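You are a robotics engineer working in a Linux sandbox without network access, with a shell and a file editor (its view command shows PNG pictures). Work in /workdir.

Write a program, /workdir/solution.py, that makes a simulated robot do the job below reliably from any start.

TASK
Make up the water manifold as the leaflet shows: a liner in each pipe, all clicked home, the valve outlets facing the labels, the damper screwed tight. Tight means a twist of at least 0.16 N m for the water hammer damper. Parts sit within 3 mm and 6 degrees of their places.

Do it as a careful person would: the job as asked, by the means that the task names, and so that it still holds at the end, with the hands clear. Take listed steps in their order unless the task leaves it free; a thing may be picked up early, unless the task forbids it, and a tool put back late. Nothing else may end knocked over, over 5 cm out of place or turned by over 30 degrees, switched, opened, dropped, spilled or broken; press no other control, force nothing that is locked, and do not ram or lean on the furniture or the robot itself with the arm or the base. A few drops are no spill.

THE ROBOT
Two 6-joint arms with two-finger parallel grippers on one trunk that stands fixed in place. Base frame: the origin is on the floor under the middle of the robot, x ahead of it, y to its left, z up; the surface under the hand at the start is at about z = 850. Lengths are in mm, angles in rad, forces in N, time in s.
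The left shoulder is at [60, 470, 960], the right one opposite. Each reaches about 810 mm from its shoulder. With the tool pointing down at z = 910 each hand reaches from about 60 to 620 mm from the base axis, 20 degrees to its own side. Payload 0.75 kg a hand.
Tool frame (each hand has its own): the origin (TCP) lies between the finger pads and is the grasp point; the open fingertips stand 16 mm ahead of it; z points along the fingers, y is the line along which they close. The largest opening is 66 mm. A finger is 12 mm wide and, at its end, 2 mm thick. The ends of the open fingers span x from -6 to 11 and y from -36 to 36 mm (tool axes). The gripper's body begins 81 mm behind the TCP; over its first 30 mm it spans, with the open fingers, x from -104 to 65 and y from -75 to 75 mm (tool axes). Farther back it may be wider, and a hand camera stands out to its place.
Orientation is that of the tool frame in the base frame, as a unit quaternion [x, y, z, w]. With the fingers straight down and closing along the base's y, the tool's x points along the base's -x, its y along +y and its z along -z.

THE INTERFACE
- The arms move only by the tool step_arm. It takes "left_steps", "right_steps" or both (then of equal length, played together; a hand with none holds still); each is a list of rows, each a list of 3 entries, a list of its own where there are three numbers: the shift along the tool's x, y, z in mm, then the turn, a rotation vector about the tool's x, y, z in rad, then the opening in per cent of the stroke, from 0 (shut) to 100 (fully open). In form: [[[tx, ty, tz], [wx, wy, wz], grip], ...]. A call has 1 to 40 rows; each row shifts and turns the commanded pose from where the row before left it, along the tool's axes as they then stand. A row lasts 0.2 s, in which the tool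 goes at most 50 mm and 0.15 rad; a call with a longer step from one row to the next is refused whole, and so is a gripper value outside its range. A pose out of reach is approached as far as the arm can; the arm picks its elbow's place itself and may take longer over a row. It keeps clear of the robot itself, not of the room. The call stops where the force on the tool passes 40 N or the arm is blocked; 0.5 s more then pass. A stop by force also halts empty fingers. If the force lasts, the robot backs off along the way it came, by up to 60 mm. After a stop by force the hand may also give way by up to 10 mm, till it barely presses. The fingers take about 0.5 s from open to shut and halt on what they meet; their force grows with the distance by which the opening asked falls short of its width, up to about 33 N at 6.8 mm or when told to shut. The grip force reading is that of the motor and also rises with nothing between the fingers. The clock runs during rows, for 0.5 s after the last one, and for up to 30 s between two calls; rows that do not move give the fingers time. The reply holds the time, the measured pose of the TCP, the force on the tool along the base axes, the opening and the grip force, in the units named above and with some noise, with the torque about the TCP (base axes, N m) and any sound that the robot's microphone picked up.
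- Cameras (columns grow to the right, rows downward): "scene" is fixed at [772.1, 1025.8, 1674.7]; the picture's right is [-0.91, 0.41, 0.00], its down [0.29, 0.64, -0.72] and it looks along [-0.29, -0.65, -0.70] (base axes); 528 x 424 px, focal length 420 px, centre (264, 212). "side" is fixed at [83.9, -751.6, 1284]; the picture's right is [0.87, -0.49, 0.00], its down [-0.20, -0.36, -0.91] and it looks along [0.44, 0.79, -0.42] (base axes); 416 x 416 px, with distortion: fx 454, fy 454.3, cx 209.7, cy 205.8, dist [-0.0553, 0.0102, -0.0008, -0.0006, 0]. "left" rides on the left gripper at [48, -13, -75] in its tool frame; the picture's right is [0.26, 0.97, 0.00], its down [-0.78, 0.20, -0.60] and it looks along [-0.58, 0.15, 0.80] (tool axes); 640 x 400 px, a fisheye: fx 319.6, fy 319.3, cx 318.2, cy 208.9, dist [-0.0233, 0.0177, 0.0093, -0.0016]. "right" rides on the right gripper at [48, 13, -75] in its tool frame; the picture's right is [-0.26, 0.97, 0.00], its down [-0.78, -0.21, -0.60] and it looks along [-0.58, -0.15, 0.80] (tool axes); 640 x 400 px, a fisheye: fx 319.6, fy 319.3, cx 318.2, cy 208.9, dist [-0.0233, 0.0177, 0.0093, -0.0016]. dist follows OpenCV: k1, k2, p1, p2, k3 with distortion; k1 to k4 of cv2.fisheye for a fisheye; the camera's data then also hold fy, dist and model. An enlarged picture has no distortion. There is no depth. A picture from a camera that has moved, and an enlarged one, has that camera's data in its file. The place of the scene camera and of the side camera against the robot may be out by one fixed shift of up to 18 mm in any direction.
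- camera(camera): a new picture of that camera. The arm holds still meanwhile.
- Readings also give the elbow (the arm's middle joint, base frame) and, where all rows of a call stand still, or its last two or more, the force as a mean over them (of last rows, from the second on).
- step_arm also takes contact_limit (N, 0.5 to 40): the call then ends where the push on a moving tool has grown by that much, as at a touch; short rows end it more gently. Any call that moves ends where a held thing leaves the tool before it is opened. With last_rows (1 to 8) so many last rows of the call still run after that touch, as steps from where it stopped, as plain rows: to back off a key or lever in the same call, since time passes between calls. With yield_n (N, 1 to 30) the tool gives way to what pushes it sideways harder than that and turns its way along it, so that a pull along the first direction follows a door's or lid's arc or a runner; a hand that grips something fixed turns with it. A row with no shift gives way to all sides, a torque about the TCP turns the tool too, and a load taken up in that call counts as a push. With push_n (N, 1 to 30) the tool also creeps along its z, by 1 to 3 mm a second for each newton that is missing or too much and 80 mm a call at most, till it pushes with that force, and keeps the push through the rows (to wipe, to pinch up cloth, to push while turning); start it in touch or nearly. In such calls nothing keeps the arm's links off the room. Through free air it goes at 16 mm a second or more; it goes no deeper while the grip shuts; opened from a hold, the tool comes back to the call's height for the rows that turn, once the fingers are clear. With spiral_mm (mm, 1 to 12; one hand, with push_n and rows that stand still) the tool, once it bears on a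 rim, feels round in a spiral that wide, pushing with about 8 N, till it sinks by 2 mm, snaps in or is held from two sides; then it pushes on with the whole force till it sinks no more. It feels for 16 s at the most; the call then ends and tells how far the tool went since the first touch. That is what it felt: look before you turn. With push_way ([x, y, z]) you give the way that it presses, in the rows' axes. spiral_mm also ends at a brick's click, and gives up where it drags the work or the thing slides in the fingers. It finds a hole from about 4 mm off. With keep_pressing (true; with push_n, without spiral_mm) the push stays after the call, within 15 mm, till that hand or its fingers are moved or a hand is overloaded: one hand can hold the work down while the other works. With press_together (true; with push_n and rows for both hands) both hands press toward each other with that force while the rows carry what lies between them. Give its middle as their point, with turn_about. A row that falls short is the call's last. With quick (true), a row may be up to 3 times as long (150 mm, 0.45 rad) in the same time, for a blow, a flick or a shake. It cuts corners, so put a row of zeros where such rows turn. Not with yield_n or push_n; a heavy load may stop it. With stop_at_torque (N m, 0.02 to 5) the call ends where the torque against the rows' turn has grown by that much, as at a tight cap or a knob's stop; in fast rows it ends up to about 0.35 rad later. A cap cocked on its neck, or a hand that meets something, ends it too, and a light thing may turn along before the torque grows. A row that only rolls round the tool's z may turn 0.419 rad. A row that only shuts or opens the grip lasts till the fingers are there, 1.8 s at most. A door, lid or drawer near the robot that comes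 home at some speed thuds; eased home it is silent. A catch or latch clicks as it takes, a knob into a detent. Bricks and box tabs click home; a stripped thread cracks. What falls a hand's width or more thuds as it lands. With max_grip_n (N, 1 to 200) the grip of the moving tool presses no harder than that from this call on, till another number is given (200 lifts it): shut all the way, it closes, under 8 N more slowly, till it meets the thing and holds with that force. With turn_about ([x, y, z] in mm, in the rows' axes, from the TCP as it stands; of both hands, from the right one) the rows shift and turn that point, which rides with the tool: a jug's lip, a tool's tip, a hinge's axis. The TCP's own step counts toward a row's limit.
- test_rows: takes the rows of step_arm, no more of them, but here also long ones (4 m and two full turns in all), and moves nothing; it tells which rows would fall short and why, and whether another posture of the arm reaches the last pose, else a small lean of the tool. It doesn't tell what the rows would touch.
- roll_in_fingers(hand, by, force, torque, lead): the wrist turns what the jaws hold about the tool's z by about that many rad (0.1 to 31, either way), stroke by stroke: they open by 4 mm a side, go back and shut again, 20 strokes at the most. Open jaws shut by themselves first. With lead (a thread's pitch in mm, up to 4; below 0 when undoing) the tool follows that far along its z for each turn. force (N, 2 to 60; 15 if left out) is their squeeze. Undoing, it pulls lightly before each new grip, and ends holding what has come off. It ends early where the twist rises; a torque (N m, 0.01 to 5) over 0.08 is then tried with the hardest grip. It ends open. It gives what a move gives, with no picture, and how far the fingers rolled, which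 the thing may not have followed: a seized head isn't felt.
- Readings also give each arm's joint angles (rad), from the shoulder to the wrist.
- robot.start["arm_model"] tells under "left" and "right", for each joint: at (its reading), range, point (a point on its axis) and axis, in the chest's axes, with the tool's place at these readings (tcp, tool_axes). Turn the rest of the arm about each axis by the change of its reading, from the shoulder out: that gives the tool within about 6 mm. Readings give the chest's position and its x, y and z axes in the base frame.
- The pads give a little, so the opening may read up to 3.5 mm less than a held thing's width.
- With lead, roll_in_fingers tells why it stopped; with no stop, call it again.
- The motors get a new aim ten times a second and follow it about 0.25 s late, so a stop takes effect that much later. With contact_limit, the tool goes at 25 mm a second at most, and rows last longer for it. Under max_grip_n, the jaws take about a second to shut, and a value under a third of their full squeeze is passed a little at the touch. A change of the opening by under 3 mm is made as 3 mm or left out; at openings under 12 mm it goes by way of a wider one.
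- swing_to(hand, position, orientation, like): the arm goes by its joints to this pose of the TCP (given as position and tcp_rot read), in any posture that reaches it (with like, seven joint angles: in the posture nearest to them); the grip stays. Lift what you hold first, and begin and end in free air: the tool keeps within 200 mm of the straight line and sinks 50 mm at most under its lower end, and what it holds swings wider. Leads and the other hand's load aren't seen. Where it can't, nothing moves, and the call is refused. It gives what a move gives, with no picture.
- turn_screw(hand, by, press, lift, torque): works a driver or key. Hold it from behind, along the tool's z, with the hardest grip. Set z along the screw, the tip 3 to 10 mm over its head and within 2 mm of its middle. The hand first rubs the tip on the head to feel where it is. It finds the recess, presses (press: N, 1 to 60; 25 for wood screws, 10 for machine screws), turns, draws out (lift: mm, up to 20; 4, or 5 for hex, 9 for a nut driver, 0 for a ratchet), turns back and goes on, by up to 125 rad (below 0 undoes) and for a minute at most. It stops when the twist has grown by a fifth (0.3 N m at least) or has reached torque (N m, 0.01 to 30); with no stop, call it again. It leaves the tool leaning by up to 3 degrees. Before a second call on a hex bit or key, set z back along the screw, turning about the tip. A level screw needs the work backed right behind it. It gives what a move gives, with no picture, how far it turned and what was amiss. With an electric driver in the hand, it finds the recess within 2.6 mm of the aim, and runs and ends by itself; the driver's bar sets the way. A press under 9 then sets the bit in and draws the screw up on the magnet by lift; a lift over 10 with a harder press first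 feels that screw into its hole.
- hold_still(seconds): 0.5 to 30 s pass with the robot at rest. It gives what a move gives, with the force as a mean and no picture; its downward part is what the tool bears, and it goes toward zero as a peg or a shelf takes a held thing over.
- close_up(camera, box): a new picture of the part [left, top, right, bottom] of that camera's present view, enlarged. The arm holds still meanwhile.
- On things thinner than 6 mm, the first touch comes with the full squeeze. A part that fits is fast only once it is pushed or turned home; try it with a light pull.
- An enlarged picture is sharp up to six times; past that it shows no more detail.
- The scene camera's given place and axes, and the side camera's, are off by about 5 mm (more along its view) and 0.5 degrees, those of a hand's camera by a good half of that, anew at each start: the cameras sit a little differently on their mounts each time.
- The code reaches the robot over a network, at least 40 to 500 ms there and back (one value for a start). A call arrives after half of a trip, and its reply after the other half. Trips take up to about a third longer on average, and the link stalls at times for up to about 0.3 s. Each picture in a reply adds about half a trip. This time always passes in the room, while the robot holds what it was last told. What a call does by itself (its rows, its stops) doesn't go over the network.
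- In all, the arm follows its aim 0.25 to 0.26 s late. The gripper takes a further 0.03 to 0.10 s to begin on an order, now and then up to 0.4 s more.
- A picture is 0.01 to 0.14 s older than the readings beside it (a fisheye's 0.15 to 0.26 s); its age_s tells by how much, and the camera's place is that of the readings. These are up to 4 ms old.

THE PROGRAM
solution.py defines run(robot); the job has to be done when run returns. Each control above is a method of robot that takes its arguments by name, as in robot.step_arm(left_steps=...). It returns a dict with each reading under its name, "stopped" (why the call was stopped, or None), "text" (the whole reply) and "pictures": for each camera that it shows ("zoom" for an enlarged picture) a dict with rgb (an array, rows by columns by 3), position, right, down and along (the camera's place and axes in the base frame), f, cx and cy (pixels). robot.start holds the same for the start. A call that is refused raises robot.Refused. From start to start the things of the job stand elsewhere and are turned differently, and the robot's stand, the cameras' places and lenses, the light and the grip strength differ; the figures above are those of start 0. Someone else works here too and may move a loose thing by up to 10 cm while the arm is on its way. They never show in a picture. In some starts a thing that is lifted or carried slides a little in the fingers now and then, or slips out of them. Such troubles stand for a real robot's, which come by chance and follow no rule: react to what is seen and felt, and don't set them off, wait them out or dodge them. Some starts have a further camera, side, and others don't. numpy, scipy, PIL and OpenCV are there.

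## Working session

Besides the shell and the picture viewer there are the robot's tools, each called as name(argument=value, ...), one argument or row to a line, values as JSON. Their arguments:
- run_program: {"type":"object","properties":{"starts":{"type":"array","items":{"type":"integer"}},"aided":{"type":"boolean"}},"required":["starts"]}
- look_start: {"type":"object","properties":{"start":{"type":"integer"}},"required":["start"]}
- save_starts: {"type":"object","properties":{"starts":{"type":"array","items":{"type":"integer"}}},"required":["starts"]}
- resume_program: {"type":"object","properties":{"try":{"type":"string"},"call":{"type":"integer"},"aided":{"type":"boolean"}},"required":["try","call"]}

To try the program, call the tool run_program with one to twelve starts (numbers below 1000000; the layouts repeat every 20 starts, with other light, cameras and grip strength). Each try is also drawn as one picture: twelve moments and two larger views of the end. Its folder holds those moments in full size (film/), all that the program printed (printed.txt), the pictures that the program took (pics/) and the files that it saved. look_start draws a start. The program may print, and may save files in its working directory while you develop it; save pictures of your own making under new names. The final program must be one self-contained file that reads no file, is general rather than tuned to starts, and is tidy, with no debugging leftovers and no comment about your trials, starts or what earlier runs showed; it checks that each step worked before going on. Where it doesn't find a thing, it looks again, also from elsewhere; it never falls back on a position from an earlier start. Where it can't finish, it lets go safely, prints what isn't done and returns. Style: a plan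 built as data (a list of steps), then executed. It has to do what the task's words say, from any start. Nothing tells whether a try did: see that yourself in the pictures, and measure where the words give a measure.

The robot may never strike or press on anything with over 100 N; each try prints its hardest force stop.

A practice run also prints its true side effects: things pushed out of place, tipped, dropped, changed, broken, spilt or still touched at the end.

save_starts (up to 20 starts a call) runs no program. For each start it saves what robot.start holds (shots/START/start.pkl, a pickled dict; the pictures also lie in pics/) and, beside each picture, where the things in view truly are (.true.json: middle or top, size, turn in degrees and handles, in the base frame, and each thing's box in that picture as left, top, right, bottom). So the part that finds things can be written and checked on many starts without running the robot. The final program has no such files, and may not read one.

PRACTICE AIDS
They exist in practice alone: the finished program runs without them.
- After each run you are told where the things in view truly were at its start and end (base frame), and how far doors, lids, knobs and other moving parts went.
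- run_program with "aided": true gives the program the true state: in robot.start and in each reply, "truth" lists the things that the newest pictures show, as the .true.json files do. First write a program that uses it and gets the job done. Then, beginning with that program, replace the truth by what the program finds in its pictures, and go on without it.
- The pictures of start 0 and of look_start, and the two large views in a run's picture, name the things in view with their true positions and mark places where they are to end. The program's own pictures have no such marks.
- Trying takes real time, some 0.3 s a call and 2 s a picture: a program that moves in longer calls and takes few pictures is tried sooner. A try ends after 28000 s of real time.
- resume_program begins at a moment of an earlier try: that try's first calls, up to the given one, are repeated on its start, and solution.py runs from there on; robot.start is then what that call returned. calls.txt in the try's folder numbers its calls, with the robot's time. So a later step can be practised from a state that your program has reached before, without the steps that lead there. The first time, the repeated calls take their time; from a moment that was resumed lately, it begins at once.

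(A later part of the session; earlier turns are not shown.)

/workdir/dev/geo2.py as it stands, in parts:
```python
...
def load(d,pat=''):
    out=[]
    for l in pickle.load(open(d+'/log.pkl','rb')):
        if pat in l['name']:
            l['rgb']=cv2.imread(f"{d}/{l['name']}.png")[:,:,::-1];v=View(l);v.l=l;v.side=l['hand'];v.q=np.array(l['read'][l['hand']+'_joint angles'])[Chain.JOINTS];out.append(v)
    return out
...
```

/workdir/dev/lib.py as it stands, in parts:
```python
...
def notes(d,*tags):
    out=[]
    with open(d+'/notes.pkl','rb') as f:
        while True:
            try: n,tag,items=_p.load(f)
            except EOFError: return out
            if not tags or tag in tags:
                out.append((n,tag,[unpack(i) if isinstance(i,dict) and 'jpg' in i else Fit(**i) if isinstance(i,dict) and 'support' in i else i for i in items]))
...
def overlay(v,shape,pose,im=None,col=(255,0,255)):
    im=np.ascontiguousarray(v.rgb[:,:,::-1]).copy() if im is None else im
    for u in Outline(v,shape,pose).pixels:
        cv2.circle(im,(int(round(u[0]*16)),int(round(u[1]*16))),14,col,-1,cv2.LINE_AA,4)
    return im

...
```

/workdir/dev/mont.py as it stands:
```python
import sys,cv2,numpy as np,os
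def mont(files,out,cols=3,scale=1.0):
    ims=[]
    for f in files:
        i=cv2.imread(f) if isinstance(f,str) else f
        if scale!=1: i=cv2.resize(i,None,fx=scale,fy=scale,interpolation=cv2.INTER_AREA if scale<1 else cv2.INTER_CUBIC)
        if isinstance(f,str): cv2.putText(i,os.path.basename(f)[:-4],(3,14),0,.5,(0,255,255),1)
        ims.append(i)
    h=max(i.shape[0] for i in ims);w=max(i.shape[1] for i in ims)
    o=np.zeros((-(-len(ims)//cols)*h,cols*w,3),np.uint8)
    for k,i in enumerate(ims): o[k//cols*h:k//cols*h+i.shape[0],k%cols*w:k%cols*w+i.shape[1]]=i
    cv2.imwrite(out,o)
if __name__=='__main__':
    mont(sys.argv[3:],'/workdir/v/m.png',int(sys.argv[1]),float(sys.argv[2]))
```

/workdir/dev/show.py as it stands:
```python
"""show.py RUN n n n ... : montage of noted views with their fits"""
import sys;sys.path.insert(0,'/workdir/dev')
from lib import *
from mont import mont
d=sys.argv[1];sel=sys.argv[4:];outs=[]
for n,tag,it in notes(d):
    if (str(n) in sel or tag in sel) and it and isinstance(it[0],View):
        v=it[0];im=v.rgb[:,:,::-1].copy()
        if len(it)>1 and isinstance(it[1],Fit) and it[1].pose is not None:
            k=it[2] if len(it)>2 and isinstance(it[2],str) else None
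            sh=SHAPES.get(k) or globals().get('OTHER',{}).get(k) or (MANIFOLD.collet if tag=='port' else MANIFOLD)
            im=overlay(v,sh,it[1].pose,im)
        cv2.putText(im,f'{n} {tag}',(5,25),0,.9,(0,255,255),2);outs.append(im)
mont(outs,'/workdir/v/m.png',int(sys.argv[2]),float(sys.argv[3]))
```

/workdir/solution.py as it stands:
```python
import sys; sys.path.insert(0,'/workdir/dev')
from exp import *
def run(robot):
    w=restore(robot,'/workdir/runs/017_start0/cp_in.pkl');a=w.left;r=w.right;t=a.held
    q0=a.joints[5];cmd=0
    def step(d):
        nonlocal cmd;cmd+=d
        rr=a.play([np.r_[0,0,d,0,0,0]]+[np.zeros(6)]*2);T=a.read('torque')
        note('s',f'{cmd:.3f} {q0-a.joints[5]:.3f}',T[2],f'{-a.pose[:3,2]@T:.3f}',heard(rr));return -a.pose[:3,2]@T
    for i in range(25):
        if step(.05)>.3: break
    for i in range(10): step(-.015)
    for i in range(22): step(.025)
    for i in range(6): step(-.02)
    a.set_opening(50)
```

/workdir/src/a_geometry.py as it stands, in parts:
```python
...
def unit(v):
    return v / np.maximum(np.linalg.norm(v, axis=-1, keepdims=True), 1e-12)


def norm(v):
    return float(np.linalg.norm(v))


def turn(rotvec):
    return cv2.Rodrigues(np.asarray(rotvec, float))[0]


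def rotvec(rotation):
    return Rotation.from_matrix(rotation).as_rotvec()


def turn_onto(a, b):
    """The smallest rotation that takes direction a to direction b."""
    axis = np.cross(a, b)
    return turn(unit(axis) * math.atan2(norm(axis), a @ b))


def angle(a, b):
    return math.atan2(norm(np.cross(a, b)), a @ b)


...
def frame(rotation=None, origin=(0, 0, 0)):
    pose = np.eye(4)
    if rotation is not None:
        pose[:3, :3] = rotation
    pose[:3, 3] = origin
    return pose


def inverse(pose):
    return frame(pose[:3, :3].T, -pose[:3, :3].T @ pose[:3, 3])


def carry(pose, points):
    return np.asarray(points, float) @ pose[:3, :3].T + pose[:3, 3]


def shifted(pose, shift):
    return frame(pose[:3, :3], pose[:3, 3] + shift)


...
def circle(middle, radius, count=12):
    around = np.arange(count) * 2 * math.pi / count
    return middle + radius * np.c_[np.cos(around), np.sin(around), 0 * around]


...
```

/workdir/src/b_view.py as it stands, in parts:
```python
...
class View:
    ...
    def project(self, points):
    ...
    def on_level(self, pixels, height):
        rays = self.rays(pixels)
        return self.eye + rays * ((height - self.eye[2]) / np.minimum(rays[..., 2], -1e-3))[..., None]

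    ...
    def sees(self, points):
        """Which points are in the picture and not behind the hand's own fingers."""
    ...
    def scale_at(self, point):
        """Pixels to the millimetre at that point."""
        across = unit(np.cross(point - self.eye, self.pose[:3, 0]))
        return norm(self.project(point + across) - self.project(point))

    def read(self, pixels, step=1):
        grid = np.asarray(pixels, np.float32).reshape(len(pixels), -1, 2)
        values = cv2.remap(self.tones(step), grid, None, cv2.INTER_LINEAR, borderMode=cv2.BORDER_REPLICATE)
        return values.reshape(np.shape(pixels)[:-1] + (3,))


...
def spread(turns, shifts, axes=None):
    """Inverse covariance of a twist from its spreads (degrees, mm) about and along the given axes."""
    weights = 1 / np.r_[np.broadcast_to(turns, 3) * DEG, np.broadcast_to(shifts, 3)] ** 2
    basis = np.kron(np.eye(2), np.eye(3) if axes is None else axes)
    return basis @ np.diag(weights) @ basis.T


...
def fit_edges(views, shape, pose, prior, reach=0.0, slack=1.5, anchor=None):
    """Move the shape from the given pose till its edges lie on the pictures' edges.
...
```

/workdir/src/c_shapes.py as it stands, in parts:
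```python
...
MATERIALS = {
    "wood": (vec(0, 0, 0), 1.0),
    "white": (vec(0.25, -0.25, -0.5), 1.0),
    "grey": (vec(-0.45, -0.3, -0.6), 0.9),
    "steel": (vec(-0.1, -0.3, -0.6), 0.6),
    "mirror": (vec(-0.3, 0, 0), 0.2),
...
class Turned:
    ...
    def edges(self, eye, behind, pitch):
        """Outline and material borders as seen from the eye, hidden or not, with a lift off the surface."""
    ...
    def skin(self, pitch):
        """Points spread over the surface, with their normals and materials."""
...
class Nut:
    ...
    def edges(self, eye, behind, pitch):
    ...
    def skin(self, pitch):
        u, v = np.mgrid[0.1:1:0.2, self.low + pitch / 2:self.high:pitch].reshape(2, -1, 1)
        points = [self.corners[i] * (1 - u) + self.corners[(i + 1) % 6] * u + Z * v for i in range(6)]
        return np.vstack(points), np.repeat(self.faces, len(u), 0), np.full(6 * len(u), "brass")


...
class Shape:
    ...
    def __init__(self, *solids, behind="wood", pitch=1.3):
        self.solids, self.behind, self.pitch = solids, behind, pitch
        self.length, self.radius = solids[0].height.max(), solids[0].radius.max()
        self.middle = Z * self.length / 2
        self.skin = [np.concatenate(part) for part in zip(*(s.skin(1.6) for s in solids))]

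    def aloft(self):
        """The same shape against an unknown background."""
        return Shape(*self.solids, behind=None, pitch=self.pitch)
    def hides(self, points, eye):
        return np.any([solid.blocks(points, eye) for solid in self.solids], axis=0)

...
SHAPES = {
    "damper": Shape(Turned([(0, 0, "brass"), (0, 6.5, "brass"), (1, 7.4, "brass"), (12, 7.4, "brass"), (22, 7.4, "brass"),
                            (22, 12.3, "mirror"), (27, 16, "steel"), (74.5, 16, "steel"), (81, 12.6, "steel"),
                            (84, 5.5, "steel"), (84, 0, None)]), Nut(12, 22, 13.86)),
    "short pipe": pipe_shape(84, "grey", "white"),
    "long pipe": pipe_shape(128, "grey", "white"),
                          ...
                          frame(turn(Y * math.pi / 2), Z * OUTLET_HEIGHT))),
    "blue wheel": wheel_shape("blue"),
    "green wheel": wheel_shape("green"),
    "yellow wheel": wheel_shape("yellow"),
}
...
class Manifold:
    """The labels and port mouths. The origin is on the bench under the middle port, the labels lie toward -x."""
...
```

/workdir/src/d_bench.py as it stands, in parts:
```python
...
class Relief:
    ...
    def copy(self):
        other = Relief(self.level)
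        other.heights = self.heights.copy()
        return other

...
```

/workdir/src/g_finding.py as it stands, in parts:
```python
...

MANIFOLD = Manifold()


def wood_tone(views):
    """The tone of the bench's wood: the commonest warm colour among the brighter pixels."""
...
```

View /workdir/v/m.png

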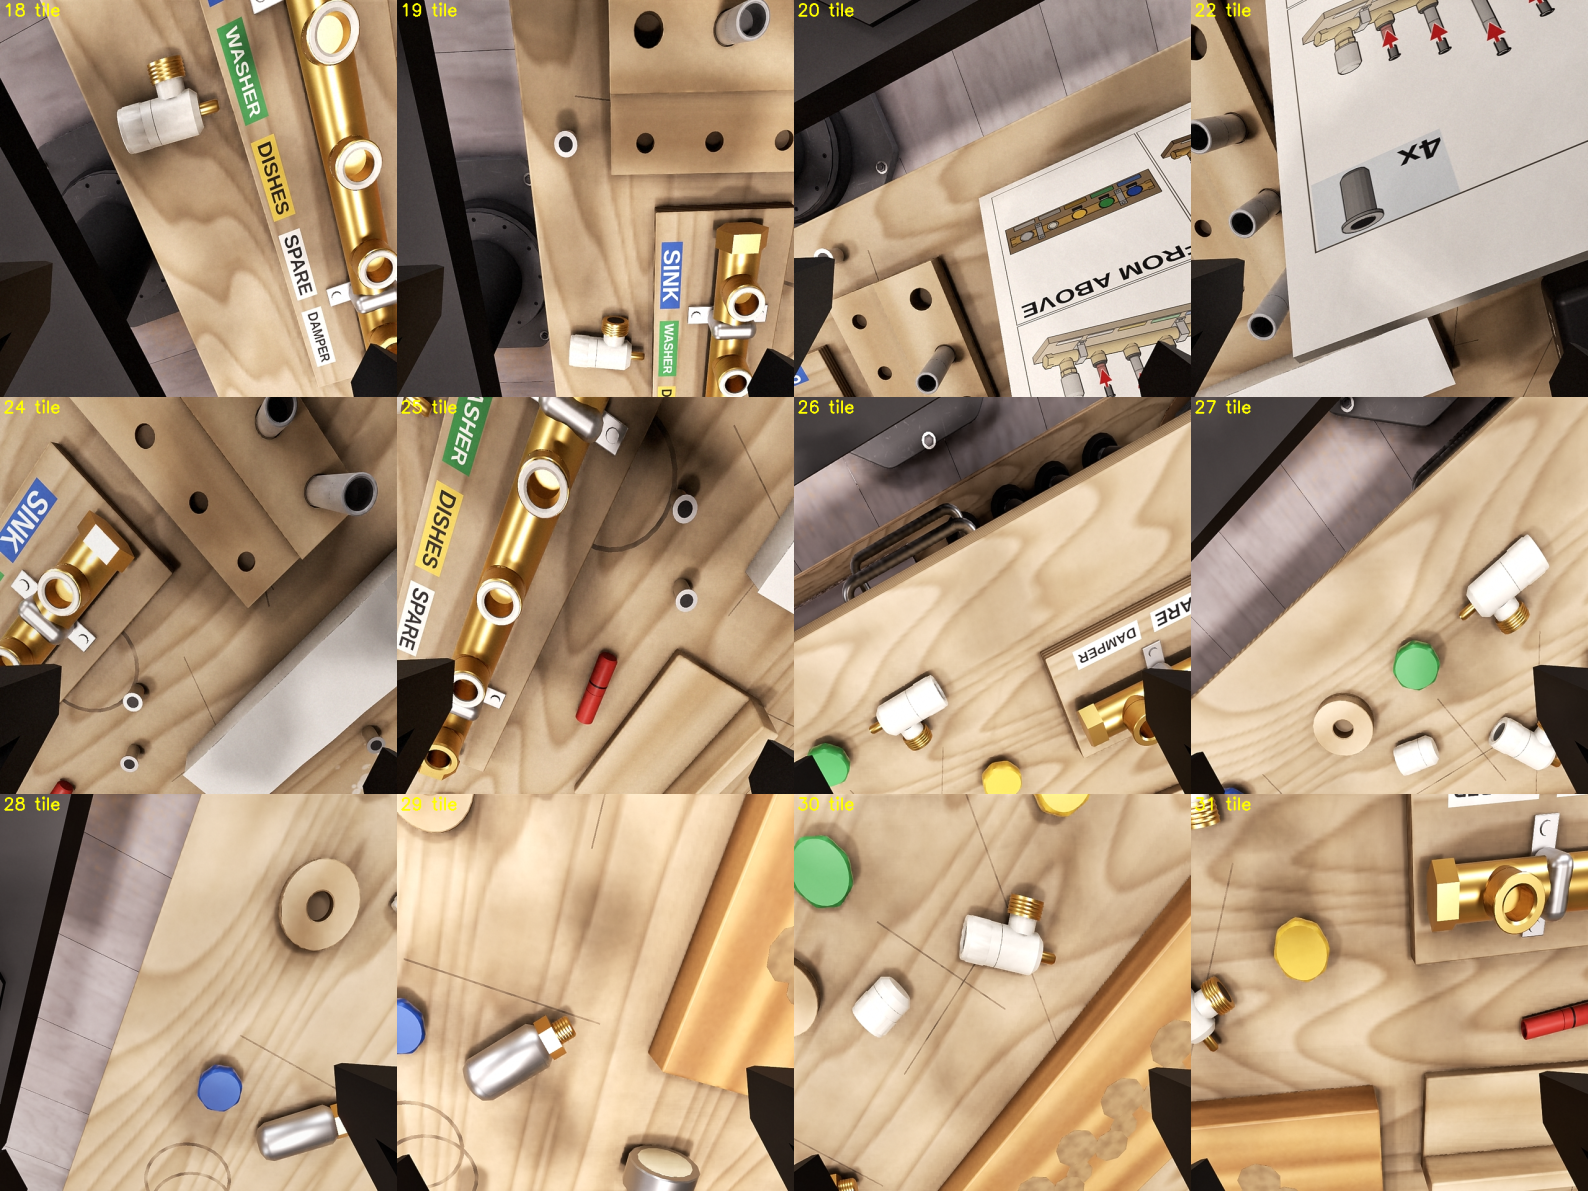

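```bash
cd /workdir; cat runs/009_start17/solution.py; python3 - <<'E'
import sys;sys.path.insert(0,'/workdir/dev')
from lib import *
from mont import mont
o=[]
for d in ['008_start0']+[f'009_start{s}' for s in (2,11,13,14,17,19)]:
    for n,tag,it in notes('runs/'+d,'wide'): o.append(it[0].rgb[:,:,::-1])
    print(d,[(n,t) for n,t,_ in notes('runs/'+d,'wide','cal')])
mont(o[:12],'v/m.png',3,.8)
E
python3 dev/show.py runs/009_start11 4 0.62 tile; cp v/m.png v/l.png; python3 - <<'E'
import sys;sys.path.insert(0,'/workdir/dev')
from lib import *
from mont import mont
o=[]
for d in ['008_start0']+[f'009_start{s}' for s in (2,11,13,14,17,19)]:
    for n,tag,it in notes('/workdir/runs/'+d,'wide'): o.append(it[0].rgb[:,:,::-1])
mont(o[:12],'/workdir/v/m.png',3,.8)
E
```

```text
import sys; sys.path.insert(0,'/workdir/dev')
from lib import *
import pickle,time
def run(robot):
    w=Workshop(robot);t=time.time()
    w.calibrate()
    note('cal',w.manifold,{a.side:(a.offsets/DEG,a.twist*[57.3,57.3,57.3,1,1,1]) for a in w.arms},w.left.readings['clock'],time.time()-t)
    truth={}
    for arm,ys in((w.left,(120,290,460)),(w.right,(-50,-220,-390))):
        w.make_room(arm)
        for x,yy in((300,ys),(470,ys[::-1])):
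            for y in yy:
                try: w.face(arm,vec(x,y,855),380)
                except Trouble as e: note('trouble',x,y,str(e));continue
                if arm.wood is None: arm.wood=wood_tone([arm.picture()])
                a=np.arange(12)*math.pi/6
                v=arm.picture(vec(x,y,860)+125*np.c_[np.cos(a),np.sin(a),0*a]);note('tile',v,x,y)
                if y==460: note('wide',arm.picture())
    note('end',w.left.readings['clock'],time.time()-t)
008_start0 [(17, 'cal'), (21, 'wide'), (23, 'wide')]
009_start2 [(17, 'cal'), (21, 'wide'), (23, 'wide')]
009_start11 [(17, 'cal'), (21, 'wide'), (23, 'wide')]
009_start13 [(17, 'cal'), (21, 'wide'), (23, 'wide')]
009_start14 [(17, 'cal'), (21, 'wide'), (23, 'wide')]
009_start17 [(17, 'cal'), (21, 'wide'), (23, 'wide')]
009_start19 [(17, 'cal'), (21, 'wide'), (23, 'wide')]
```

View /workdir/v/m.png

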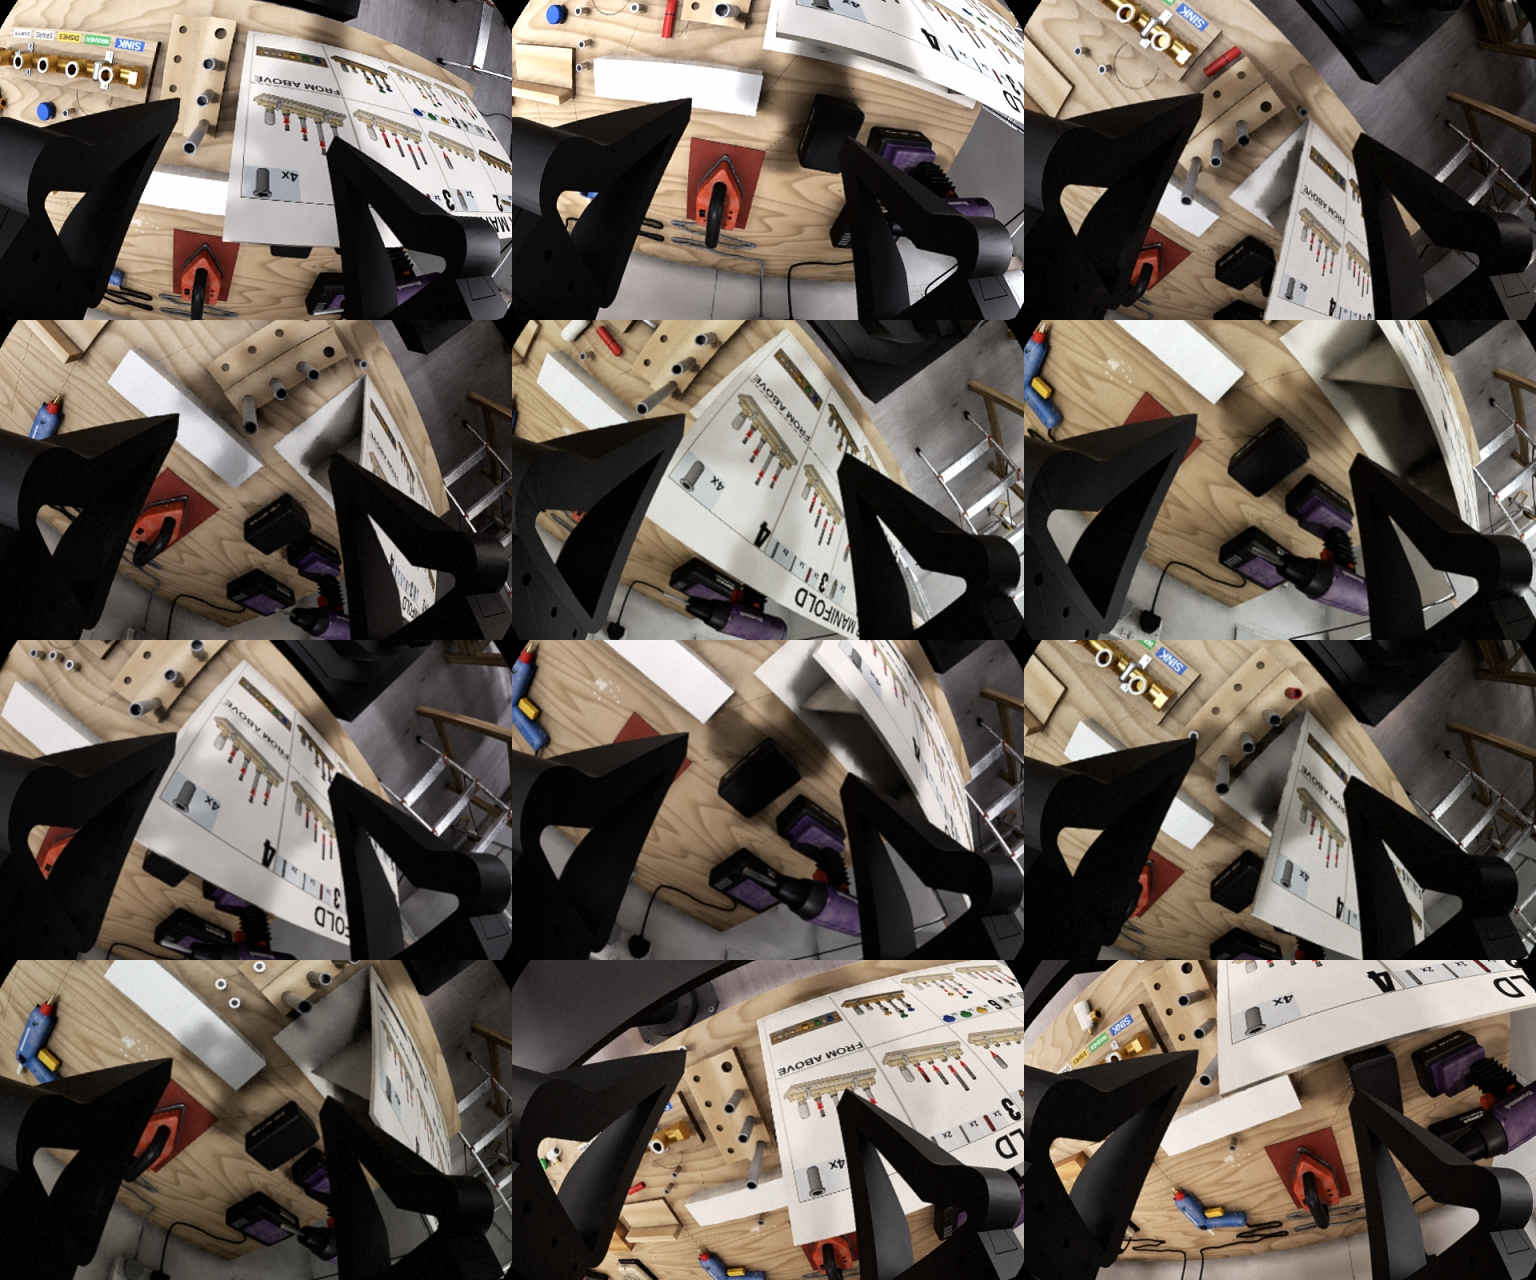

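View /workdir/v/l.png

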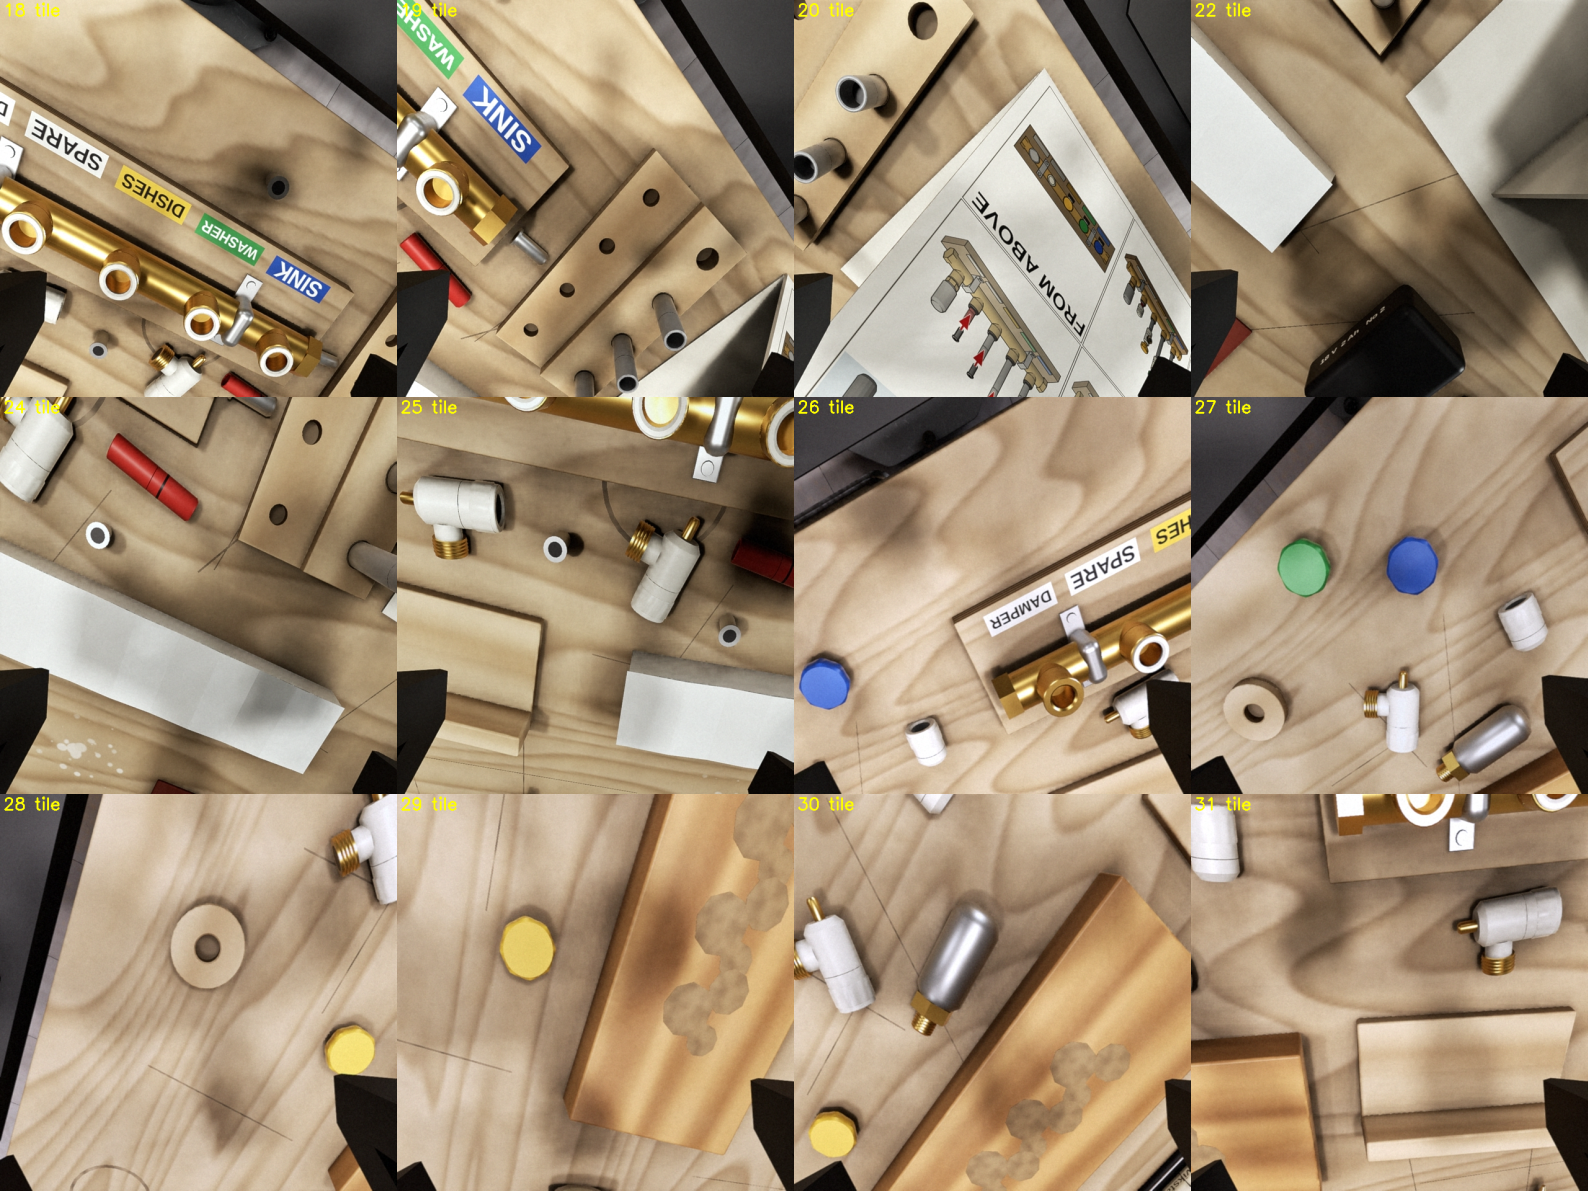

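```bash
cd /workdir; python3 - <<'E'
s=open('src/g_finding.py').read()
s+='''

# The ways in which a part may rest: (tilt of its axis from upright, turn about its axis) in degrees.
RESTS = {"damper": [(90, 0), (0, 0)], "short pipe": [(0, 0), (90, 0)], "long pipe": [(0, 0), (90, 0)],
         "pipe stub": [(90, 0), (0, 0)], "liner": [(0, 0), (86, 0), (180, 0)], "stop end": [(90, 0), (0, 0), (180, 0)],
         "valve": [(90, 86), (90, -86), (0, 0), (90, 180)],
         **{f"{colour} wheel": [(0, 0), (180, 0), (90, 0), (52, 0)] for colour in ("blue", "green", "yellow")}}
LOOKS = ["white", "grey", "steel", "mirror", "dark", "brass", "red", "blue", "green", "yellow"]


def likeness_maps(view, scale):
    """For each of LOOKS, how much each pixel resembles that material."""
    tones = view.tones(1) - view.arm.wood
    shade = cv2.blur(tones[..., 0], (int(16 * scale),) * 2) - tones[..., 0]
    dark = np.clip(shade / 0.4, 0, 1)

    def hue(name):
        expected = MATERIALS[name][0][1:]
        along = tones[..., 1:] @ expected / (expected @ expected)
        aside = tones[..., 1:] @ (expected[::-1] * (1, -1)) / (expected @ expected)
        return np.clip(2.2 * along - 0.5, 0, 1) * np.clip(3.5 - along * 1.3, 0, 1) * np.exp(-(aside / 0.55) ** 2)

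    neutral = hue("grey")
    maps = {"white": neutral * (1 - dark), "grey": neutral, "steel": neutral * (1 - dark / 2), "mirror": neutral,
            "dark": dark * (0.4 + 0.6 * neutral)}
    return np.array([maps[name] if name in maps else hue(name) for name in LOOKS], np.float32)


def probes(shape, pose, eye):
    """Points at which to read likeness maps, which map for each, and weights that add up to 1 for a match."""
    points, normals, names = shape.skin
    eye = carry(inverse(pose), eye)
    facing = (normals * unit(eye - points)).sum(1)
    front = np.flatnonzero(facing > 0.4)
    front = front[::1 + len(front) // 250]
    front = front[~shape.hides(points[front] + 0.1 * normals[front], eye)]
    rows = []
    for name in np.unique(names[front]):
        some = front[names[front] == name]
        share = math.sqrt(facing[some].sum()) * (0.5 if name == "mirror" else 1)
        some = some[np.linspace(0, len(some) - 1, min(len(some), 6 + 30 * len(some) // len(front))).astype(int)]
        rows += [(*point, LOOKS.index(name), share / len(some)) for point in points[some]]
    rows = np.array(rows)
    rows[:, 4] /= rows[:, 4].sum()
    around = circle(np.zeros(3), 1, 18) @ turn_onto(Z, unit(eye - shape.middle)).T
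    hull = points[::5][np.argmax(points[::5] @ around.T, axis=0)]
    border = np.vstack([hull + 3 * around, (hull + np.roll(hull, 1, 0)) / 2 + 3.5 * around])
    border = border[np.linalg.norm(border - np.roll(border, 1, 0), axis=1) > 0.5][::1]
    own = LOOKS.index("grey" if LOOKS.index(shape.colour) < 4 else shape.colour)
    rows = np.vstack([rows, np.c_[border, np.tile((own, -1 / len(border)), (len(border), 1))]])
    return carry(pose, rows[:, :3]), rows[:, 3].astype(int), rows[:, 4]


def likeness(view, maps, probe, shifts):
    """How well the picture's colours match the probes under each shift."""
    points, looks, weights = probe
    pixels = np.clip(np.rint(view.project(points + np.asarray(shifts)[:, None])), 0, view.size - 1).astype(int)
    return maps[looks, pixels[..., 1], pixels[..., 0]] @ weights


def resting(shape, tilt, spin, yaw, spot):
    """The pose of a shape that rests with its middle over the spot."""
    rotation = turn(Z * yaw * DEG) @ turn(Y * tilt * DEG) @ turn(Z * spin * DEG)
    lowest = (shape.skin[0] @ rotation[2]).min()
    return frame(rotation, spot - np.r_[(rotation @ shape.middle)[:2], lowest])


@dataclass(eq=False)
class Sighting:
    kind: str
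    pose: np.ndarray
    view: View
    colour: float
    support: float = 0.0

    @property
    def quality(self):
        return self.colour * self.support

    @property
    def middle(self):
        return carry(self.pose, SHAPES[self.kind].middle)


def colour_matches(view, maps, scale, kind, level):
    """Resting poses at which the picture has the colours of that kind of part, best first."""
    shape, found = SHAPES[kind], []
    stride, size = max(1, round(scale * shape.radius / 4.5)), int(scale * shape.radius) + 1
    own = cv2.blur(maps[LOOKS.index(shape.colour)], (size, size))
    wide = cv2.blur(maps[LOOKS.index(shape.colour)], (5 * size, 5 * size))
    pixels = np.argwhere(((own > 0.3) & (own > wide + 0.12))[::stride, ::stride])[:, ::-1] * stride
    for tilt, spin in RESTS[kind] if len(pixels) else ():
        height = carry(resting(shape, tilt, spin, 0, Z * level), shape.middle)[2]
        spots = view.on_level(pixels, height)
        spots = spots[view.sees(spots) & (spots[:, 0] > FRONT_EDGE)] - Z * (height - level)
        turned = tilt % 180 or kind == "valve"
        squares = np.floor(spots[:, :2] / (400 if turned else 60))
        for square in np.unique(squares, axis=0):
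            some = spots[(squares == square).all(1)]
            for yaw in range(0, 360, 15 if shape.length > 40 else 20) if turned else [0]:
                pose = resting(shape, tilt, spin, yaw, some.mean(0))
                scores = likeness(view, maps, probes(shape, pose, view.eye), some - some.mean(0))
                found += [Sighting(kind, shifted(pose, some[i] - some.mean(0)), view, scores[i])
                          for i in np.argsort(-scores)[:12] if scores[i] > 0.4]
    kept = []
    for sighting in sorted(found, key=lambda s: -s.colour):
        near = [k for k in kept if norm(k.middle - sighting.middle) < max(shape.length / 2, 2 * shape.radius)]
        if all(norm(rotvec(k.pose[:3, :3].T @ sighting.pose[:3, :3])) > 50 * DEG and k.colour < sighting.colour + 0.15 for k in near):
            kept.append(sighting)
    return kept[:10]


def sight_parts(view, kinds, level):
    """What looks like a part of these kinds in the picture, by colours and then by edges."""
    scale = view.scale_at(view.on_level(view.size / 2, level))
    maps, sightings = likeness_maps(view, scale), []
    for kind in kinds:
        for sighting in colour_matches(view, maps, scale, kind, level):
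            shape, axes = SHAPES[kind], sighting.pose[:3, :3].T
            fit = fit_edges([view], shape, sighting.pose, spread((1, 1, 8), (5, 5, 3), axes), 3, 1.5)
            sighting.pose, sighting.support = fit.pose, fit.support
            probe = probes(shape, fit.pose, view.eye)
            sighting.colour = likeness(view, maps, probe, [STILL])[0]
            if sighting.quality > 0.2 and view.sees(probe[0]).mean() > 0.85:
                sightings.append(sighting)
    return sightings
'''
s=s.replace("MANIFOLD = Manifold()\n","MANIFOLD = Manifold()\nFRONT_EDGE = 190.0      # the bench begins about here\n")
open('src/g_finding.py','w').write(s)
s=open('src/c_shapes.py').read()
s=s.replace("""        self.skin = [np.concatenate(part) for part in zip(*(s.skin(1.6) for s in solids))]
""","""        self.skin = [np.concatenate(part) for part in zip(*(s.skin(1.6) for s in solids))]
        names, counts = np.unique(self.skin[2][self.skin[2] != "dark"], return_counts=True)
        self.colour = names[np.argmax(counts)]
""")
open('src/c_shapes.py','w').write(s)
E
cat > dev/det.py <<'E'
import sys,json,glob,time,pickle;sys.path.insert(0,'/workdir/dev')
from lib import *
from mont import mont
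NAMES={'pipe liner':'liner','appliance valve':'valve','blue handwheel':'blue wheel','green handwheel':'green wheel','yellow handwheel':'yellow wheel'}
def truth(start):
    out={}
    for f in glob.glob(f'/workdir/shots/{start%20}/pics/*.true.json'):
        for t in json.load(open(f))['things']:
            c=t.get('centre') or t.get('middle');out[(t['name'],tuple(c))]=(NAMES.get(t['name'],t['name']),np.array(c,float),t)
    return list(out.values())
def tiles(d):
    vs=[it[0] for n,t,it in notes(d,'tile')]
    for side in('left','right'):
        w=wood_tone([v for v in vs if v.arm.side==side])
        for v in vs:
            if v.arm.side==side: v.arm.wood=w
    return vs
if __name__=='__main__':
    d=sys.argv[1];st=int(d.split('start')[1]);T=truth(st);vs=tiles(d);ims=[];good={};bad=[]
    t0=time.time()
    for i,v in enumerate(vs):
        ss=sight_parts(v,list(RESTS),850.5);im=v.rgb[:,:,::-1].copy()
        for s in sorted(ss,key=lambda s:s.quality):
            m=[j for j,t in enumerate(T) if t[0]==s.kind and norm(t[1][:2]-s.middle[:2])<16]
            txt=f'{i}:{s.colour:.2f}*{s.support:.2f}/{angle(s.pose[:3,2],Z)/DEG:.0f}'
            if m: good.setdefault(m[0],[]).append(txt)
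            else: bad.append((s.quality,s.kind,txt,s.middle.round()))
            overlay(v,SHAPES[s.kind],s.pose,im,(0,255,0) if m else (255,0,255))
            cv2.putText(im,f'{s.kind[:7]} {s.quality:.2f}',tuple(int(x) for x in v.project(s.middle)+(10,np.random.uniform(-25,25))),0,.6,(0,120,0) if m else (255,0,255),2)
        ims.append(im)
    print('time',time.time()-t0)
    for j,t in enumerate(T): print(t[0],t[1],good.get(j))
    for b in sorted(bad,key=lambda b:-b[0])[:14]: print('  other %.2f'%b[0],*b[1:])
    mont(ims,'/workdir/v/m.png',4,.62)
E
python3 dev/det.py runs/009_start11
```

```text
time 37.962493658065796
brass manifold [335.  80. 887.] None
liner [348. 264. 856.] ['1:0.59*0.63/86', '1:0.60*0.72/86']
liner [451. 210. 863.] ['4:0.70*0.63/179', '4:0.97*0.91/1', '5:0.98*0.89/0']
liner [253. 149. 863.] ['0:0.93*0.90/0']
liner [421.  91. 863.] ['0:0.80*0.83/1', '5:0.96*0.86/1']
short pipe [344. 358. 898.] None
valve [420. 154. 862.] ['5:0.90*0.83/90']
blue wheel [ 283. -184.  861.] ['6:0.85*0.38/90', '6:0.90*0.39/90', '6:0.87*0.43/90', '6:0.89*0.51/51', '6:0.90*0.72/51', '6:0.91*0.73/52', '6:0.91*0.78/0', '7:0.90*0.32/90', '7:0.88*0.39/91', '7:0.85*0.44/90', '7:0.88*0.46/52', '7:0.92*0.56/52', '7:0.93*0.63/52', '7:0.92*0.67/52', '7:0.90*0.81/0']
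long pipe [388. 362. 920.] None
valve [419.  23. 862.] ['5:0.90*0.84/89', '11:0.80*0.82/90']
green wheel [ 240. -241.  861.] ['7:0.52*0.44/52', '7:0.44*0.53/180', '7:0.57*0.50/51', '7:0.52*0.69/51', '7:0.54*0.77/0']
short pipe [300. 355. 898.] ['1:0.70*0.66/1', '2:0.88*0.62/1']
valve [ 355. -258.  862.] ['7:0.53*0.39/1', '7:0.66*0.57/90', '7:0.85*0.84/90']
yellow wheel [ 411. -362.  861.] ['8:0.82*0.33/90', '8:0.80*0.39/90', '8:0.84*0.41/52', '8:0.80*0.52/52', '8:0.91*0.66/52', '8:0.91*0.75/0', '8:0.89*0.78/52', '9:0.91*0.40/52', '9:0.91*0.40/89', '9:0.93*0.40/52', '9:0.88*0.43/52', '9:0.98*0.61/52', '9:0.96*0.74/0', '10:0.77*0.43/90', '10:0.74*0.48/90', '10:0.87*0.58/52', '10:0.87*0.76/52', '10:0.86*0.80/52', '10:0.89*0.81/0']
pipe stub [410. 229. 857.] ['4:0.76*0.69/90', '4:0.83*0.86/90']
stop end [ 361. -145.  862.] ['6:0.66*0.33/90', '6:0.76*0.48/1', '6:0.68*0.57/90', '6:0.81*0.86/88', '7:0.72*0.64/2', '7:0.88*0.63/91', '7:0.87*0.92/88']
  other 0.53 long pipe 6:0.73*0.73/89 [300.  -1. 865.]
  other 0.52 short pipe 6:0.68*0.76/90 [300. -23. 864.]
  other 0.49 liner 6:0.74*0.66/86 [299. -51. 860.]
  other 0.46 stop end 5:0.66*0.70/88 [409.  38. 866.]
  other 0.46 stop end 7:0.78*0.60/90 [ 356. -249.  864.]
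  other 0.46 long pipe 6:0.72*0.64/90 [301.  -1. 862.]
  other 0.45 liner 7:0.85*0.54/86 [ 354. -144.  854.]
  other 0.45 liner 2:0.78*0.58/88 [234. 446. 861.]
  other 0.45 liner 6:0.73*0.62/86 [ 356. -145.  856.]
  other 0.45 liner 7:0.79*0.56/89 [ 354. -144.  854.]
  other 0.43 stop end 7:0.67*0.65/0 [ 371. -261.  869.]
  other 0.43 liner 0:0.80*0.54/86 [358. 185. 858.]
  other 0.43 stop end 5:0.80*0.53/90 [416. 159. 864.]
  other 0.41 stop end 10:0.76*0.54/90 [ 357. -248.  864.]
```

```bash
cd /workdir; cp v/m.png v/l.png; grep -l wheel runs/*/notes.txt; grep -h "view" runs/01[0-6]*/notes.txt | cut -c1-90 | grep -v sight | head -60
```

```text
runs/016_start0/notes.txt
1 look view fit 0.68/410 long pipe [-0.08  0.12 -0.03 -5.35  1.66  0.21]
8 in hand view fit 0.86/335 long pipe [-0.1  -1.08 -0.01  0.55 -0.83  0.39]
10 in hand view fit 0.88/337 long pipe [-0.03  0.06 -0.    0.47 -0.08 -0.06]
12 port view fit 0.81/69 [-0.   -0.   -0.   -0.39 -0.47  0.04]
21 pic view
37 pic view
38 look view fit 0.58/416 long pipe [ 0.07  0.03 -0.   -1.05  0.22  1.58]
9 pic view
11 pic view
20 pic view
2 pic view
4 pic view
14 pic view
1 look view fit 0.51/415 long pipe [-0.14  0.01 -0.   -1.15 -0.18  0.84]
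4 pic view
18 pic view
19 pic view
18 look view fit 0.94/134 liner [-0.03 -0.35  0.   -5.69  1.58  1.81]
26 in hand view fit 0.92/113 liner [-2.35  0.3   0.    0.51  0.29 -0.5 ]
28 in hand view fit 0.95/112 liner [-0.05 -0.05  0.    0.1  -0.02  0.02]
30 target view fit 0.63/290 long pipe [ 0.07 -0.12 -0.   -0.5   0.18  0.13]
50 pic view
51 pic view
52 pic view
68 pic view
1 look view fit 0.87/204 valve [ 0.2   0.64 -4.42  0.25 -2.91 -0.29]
8 in hand view fit 0.89/180 valve [ 0.11  1.23 -1.23  1.95  0.98  2.45]
12 in hand view fit 0.85/180 valve [ 0.37 -0.51  0.85 -0.96 -0.18  0.47]
14 taker view fit 0.84/239 valve [1.08 0.04 0.25 1.63 0.75 0.25]
21 pic view
23 in hand view fit 0.84/187 valve [ 0.2  -0.68  0.16  0.6  -1.15  0.52]
26 in hand view fit 0.84/189 valve [-0.08 -0.22  0.16  0.35 -0.52  0.02]
28 target view fit 0.42/372 long pipe [ 0.55  0.36 -0.   -1.25  0.38 -0.09]
37 pic view
44 look view fit 0.86/237 valve [-0.1   0.11 -0.09 -0.03 -0.04 -0.18]
46 look view fit 0.59/93 blue wheel [ 0.02 -0.03 -0.   -4.05  1.47 -1.13]
53 in hand view fit 0.70/86 blue wheel [-1.01 -0.78 -0.01  0.67 -0.6   0.88]
55 in hand view fit 0.75/84 blue wheel [-0.01 -0.07 -0.01 -0.38  0.71 -0.57]
57 target view fit 0.84/161 valve [-0.15  0.31 -0.11  0.53  0.11  0.79]
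67 pic view
75 look view fit 0.70/92 blue wheel [ 0.7  -0.79  0.    0.05  0.01  0.03]
```

View /workdir/v/l.png

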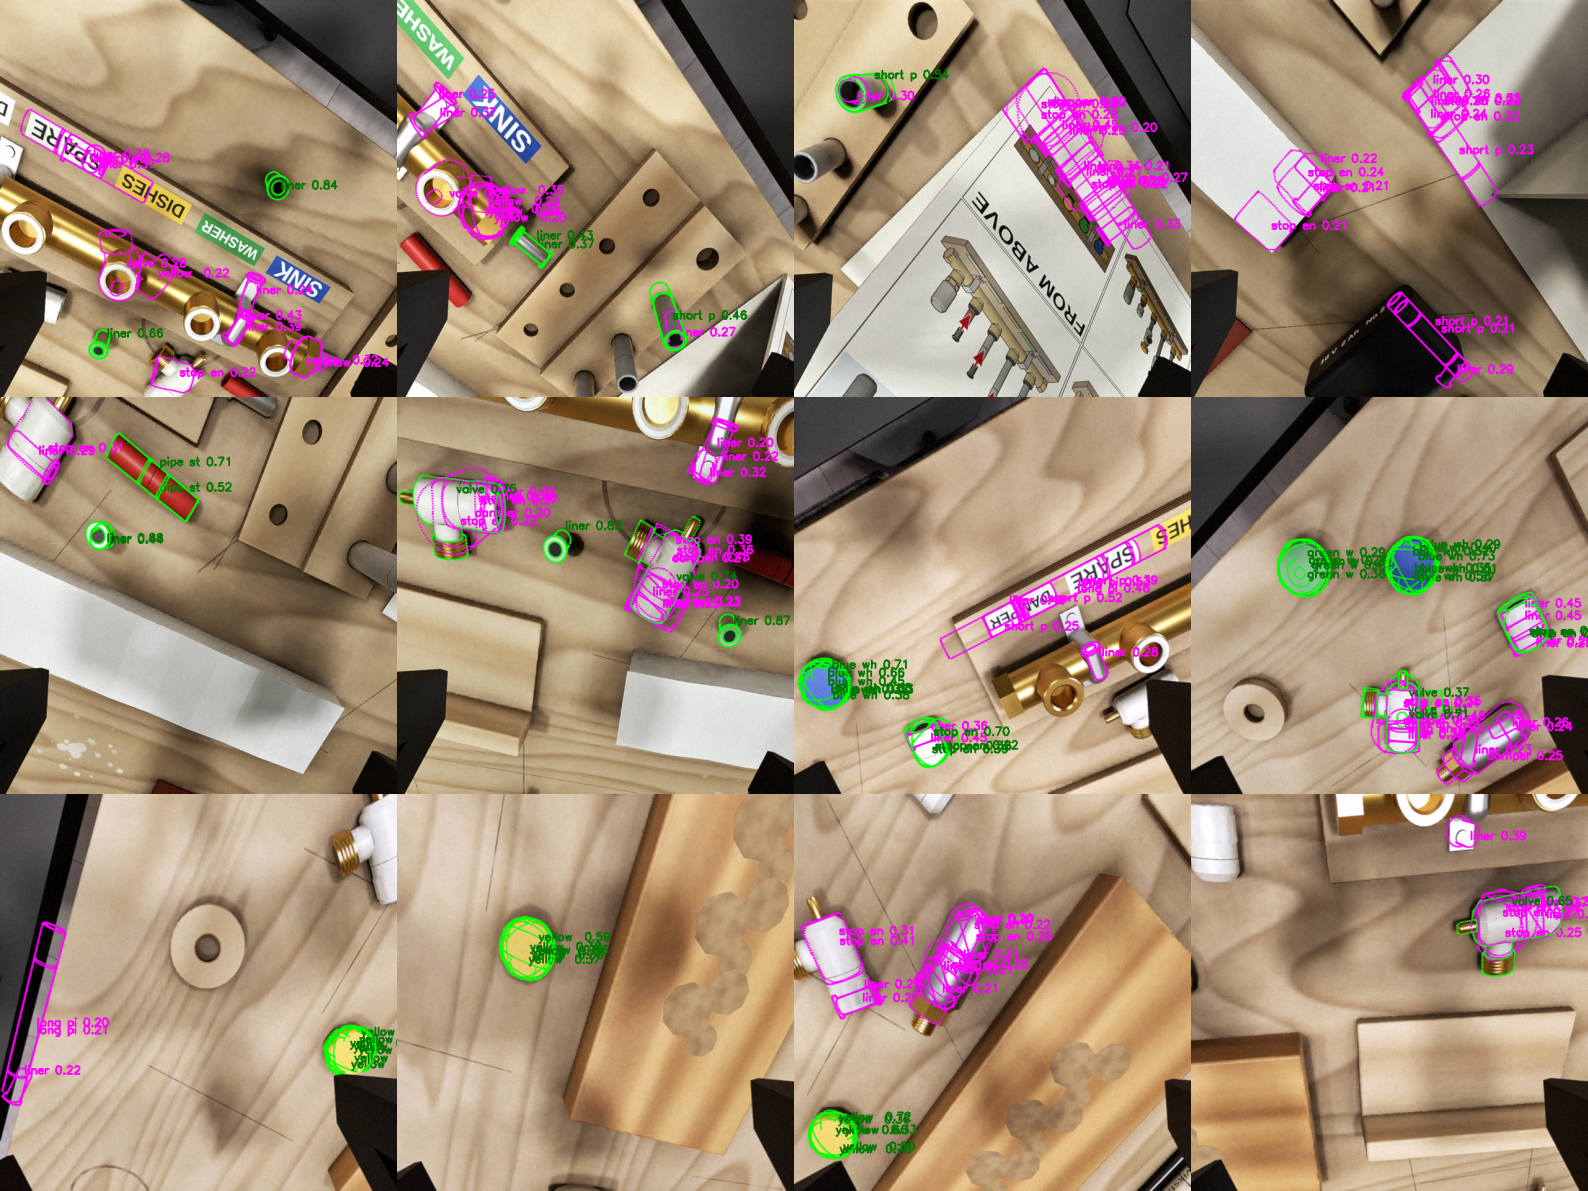

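```bash
cd /workdir; python3 - <<'E'
import sys;sys.path.insert(0,'/workdir/dev')
from lib import *
from mont import mont
o=[]
for d,ns in(('016',(46,53,75,28,57,67)),('015',(30,50,68)),('014',(1,)),('011',(1,38))):
    try: N=notes(f'runs/{d}_start0')
    except Exception as e: print(e);continue
    for n,tag,it in N:
        if n in ns and isinstance(it[0],View):
            im=it[0].rgb[:,:,::-1].copy();cv2.putText(im,f'{d} {n}',(5,25),0,.9,(0,255,255),2);o.append(im)
mont(o,'v/m.png',4,.62)
E
grep -c . runs/01[0-6]*/notes.txt
```

```text
[Errno 2] No such file or directory: 'runs/014_start0/notes.pkl'
runs/010_start0/notes.txt:38
runs/011_start0/notes.txt:20
runs/012_start0/notes.txt:18
runs/013_start0/notes.txt:19
runs/015_start0/notes.txt:69
runs/016_start0/notes.txt:76
```

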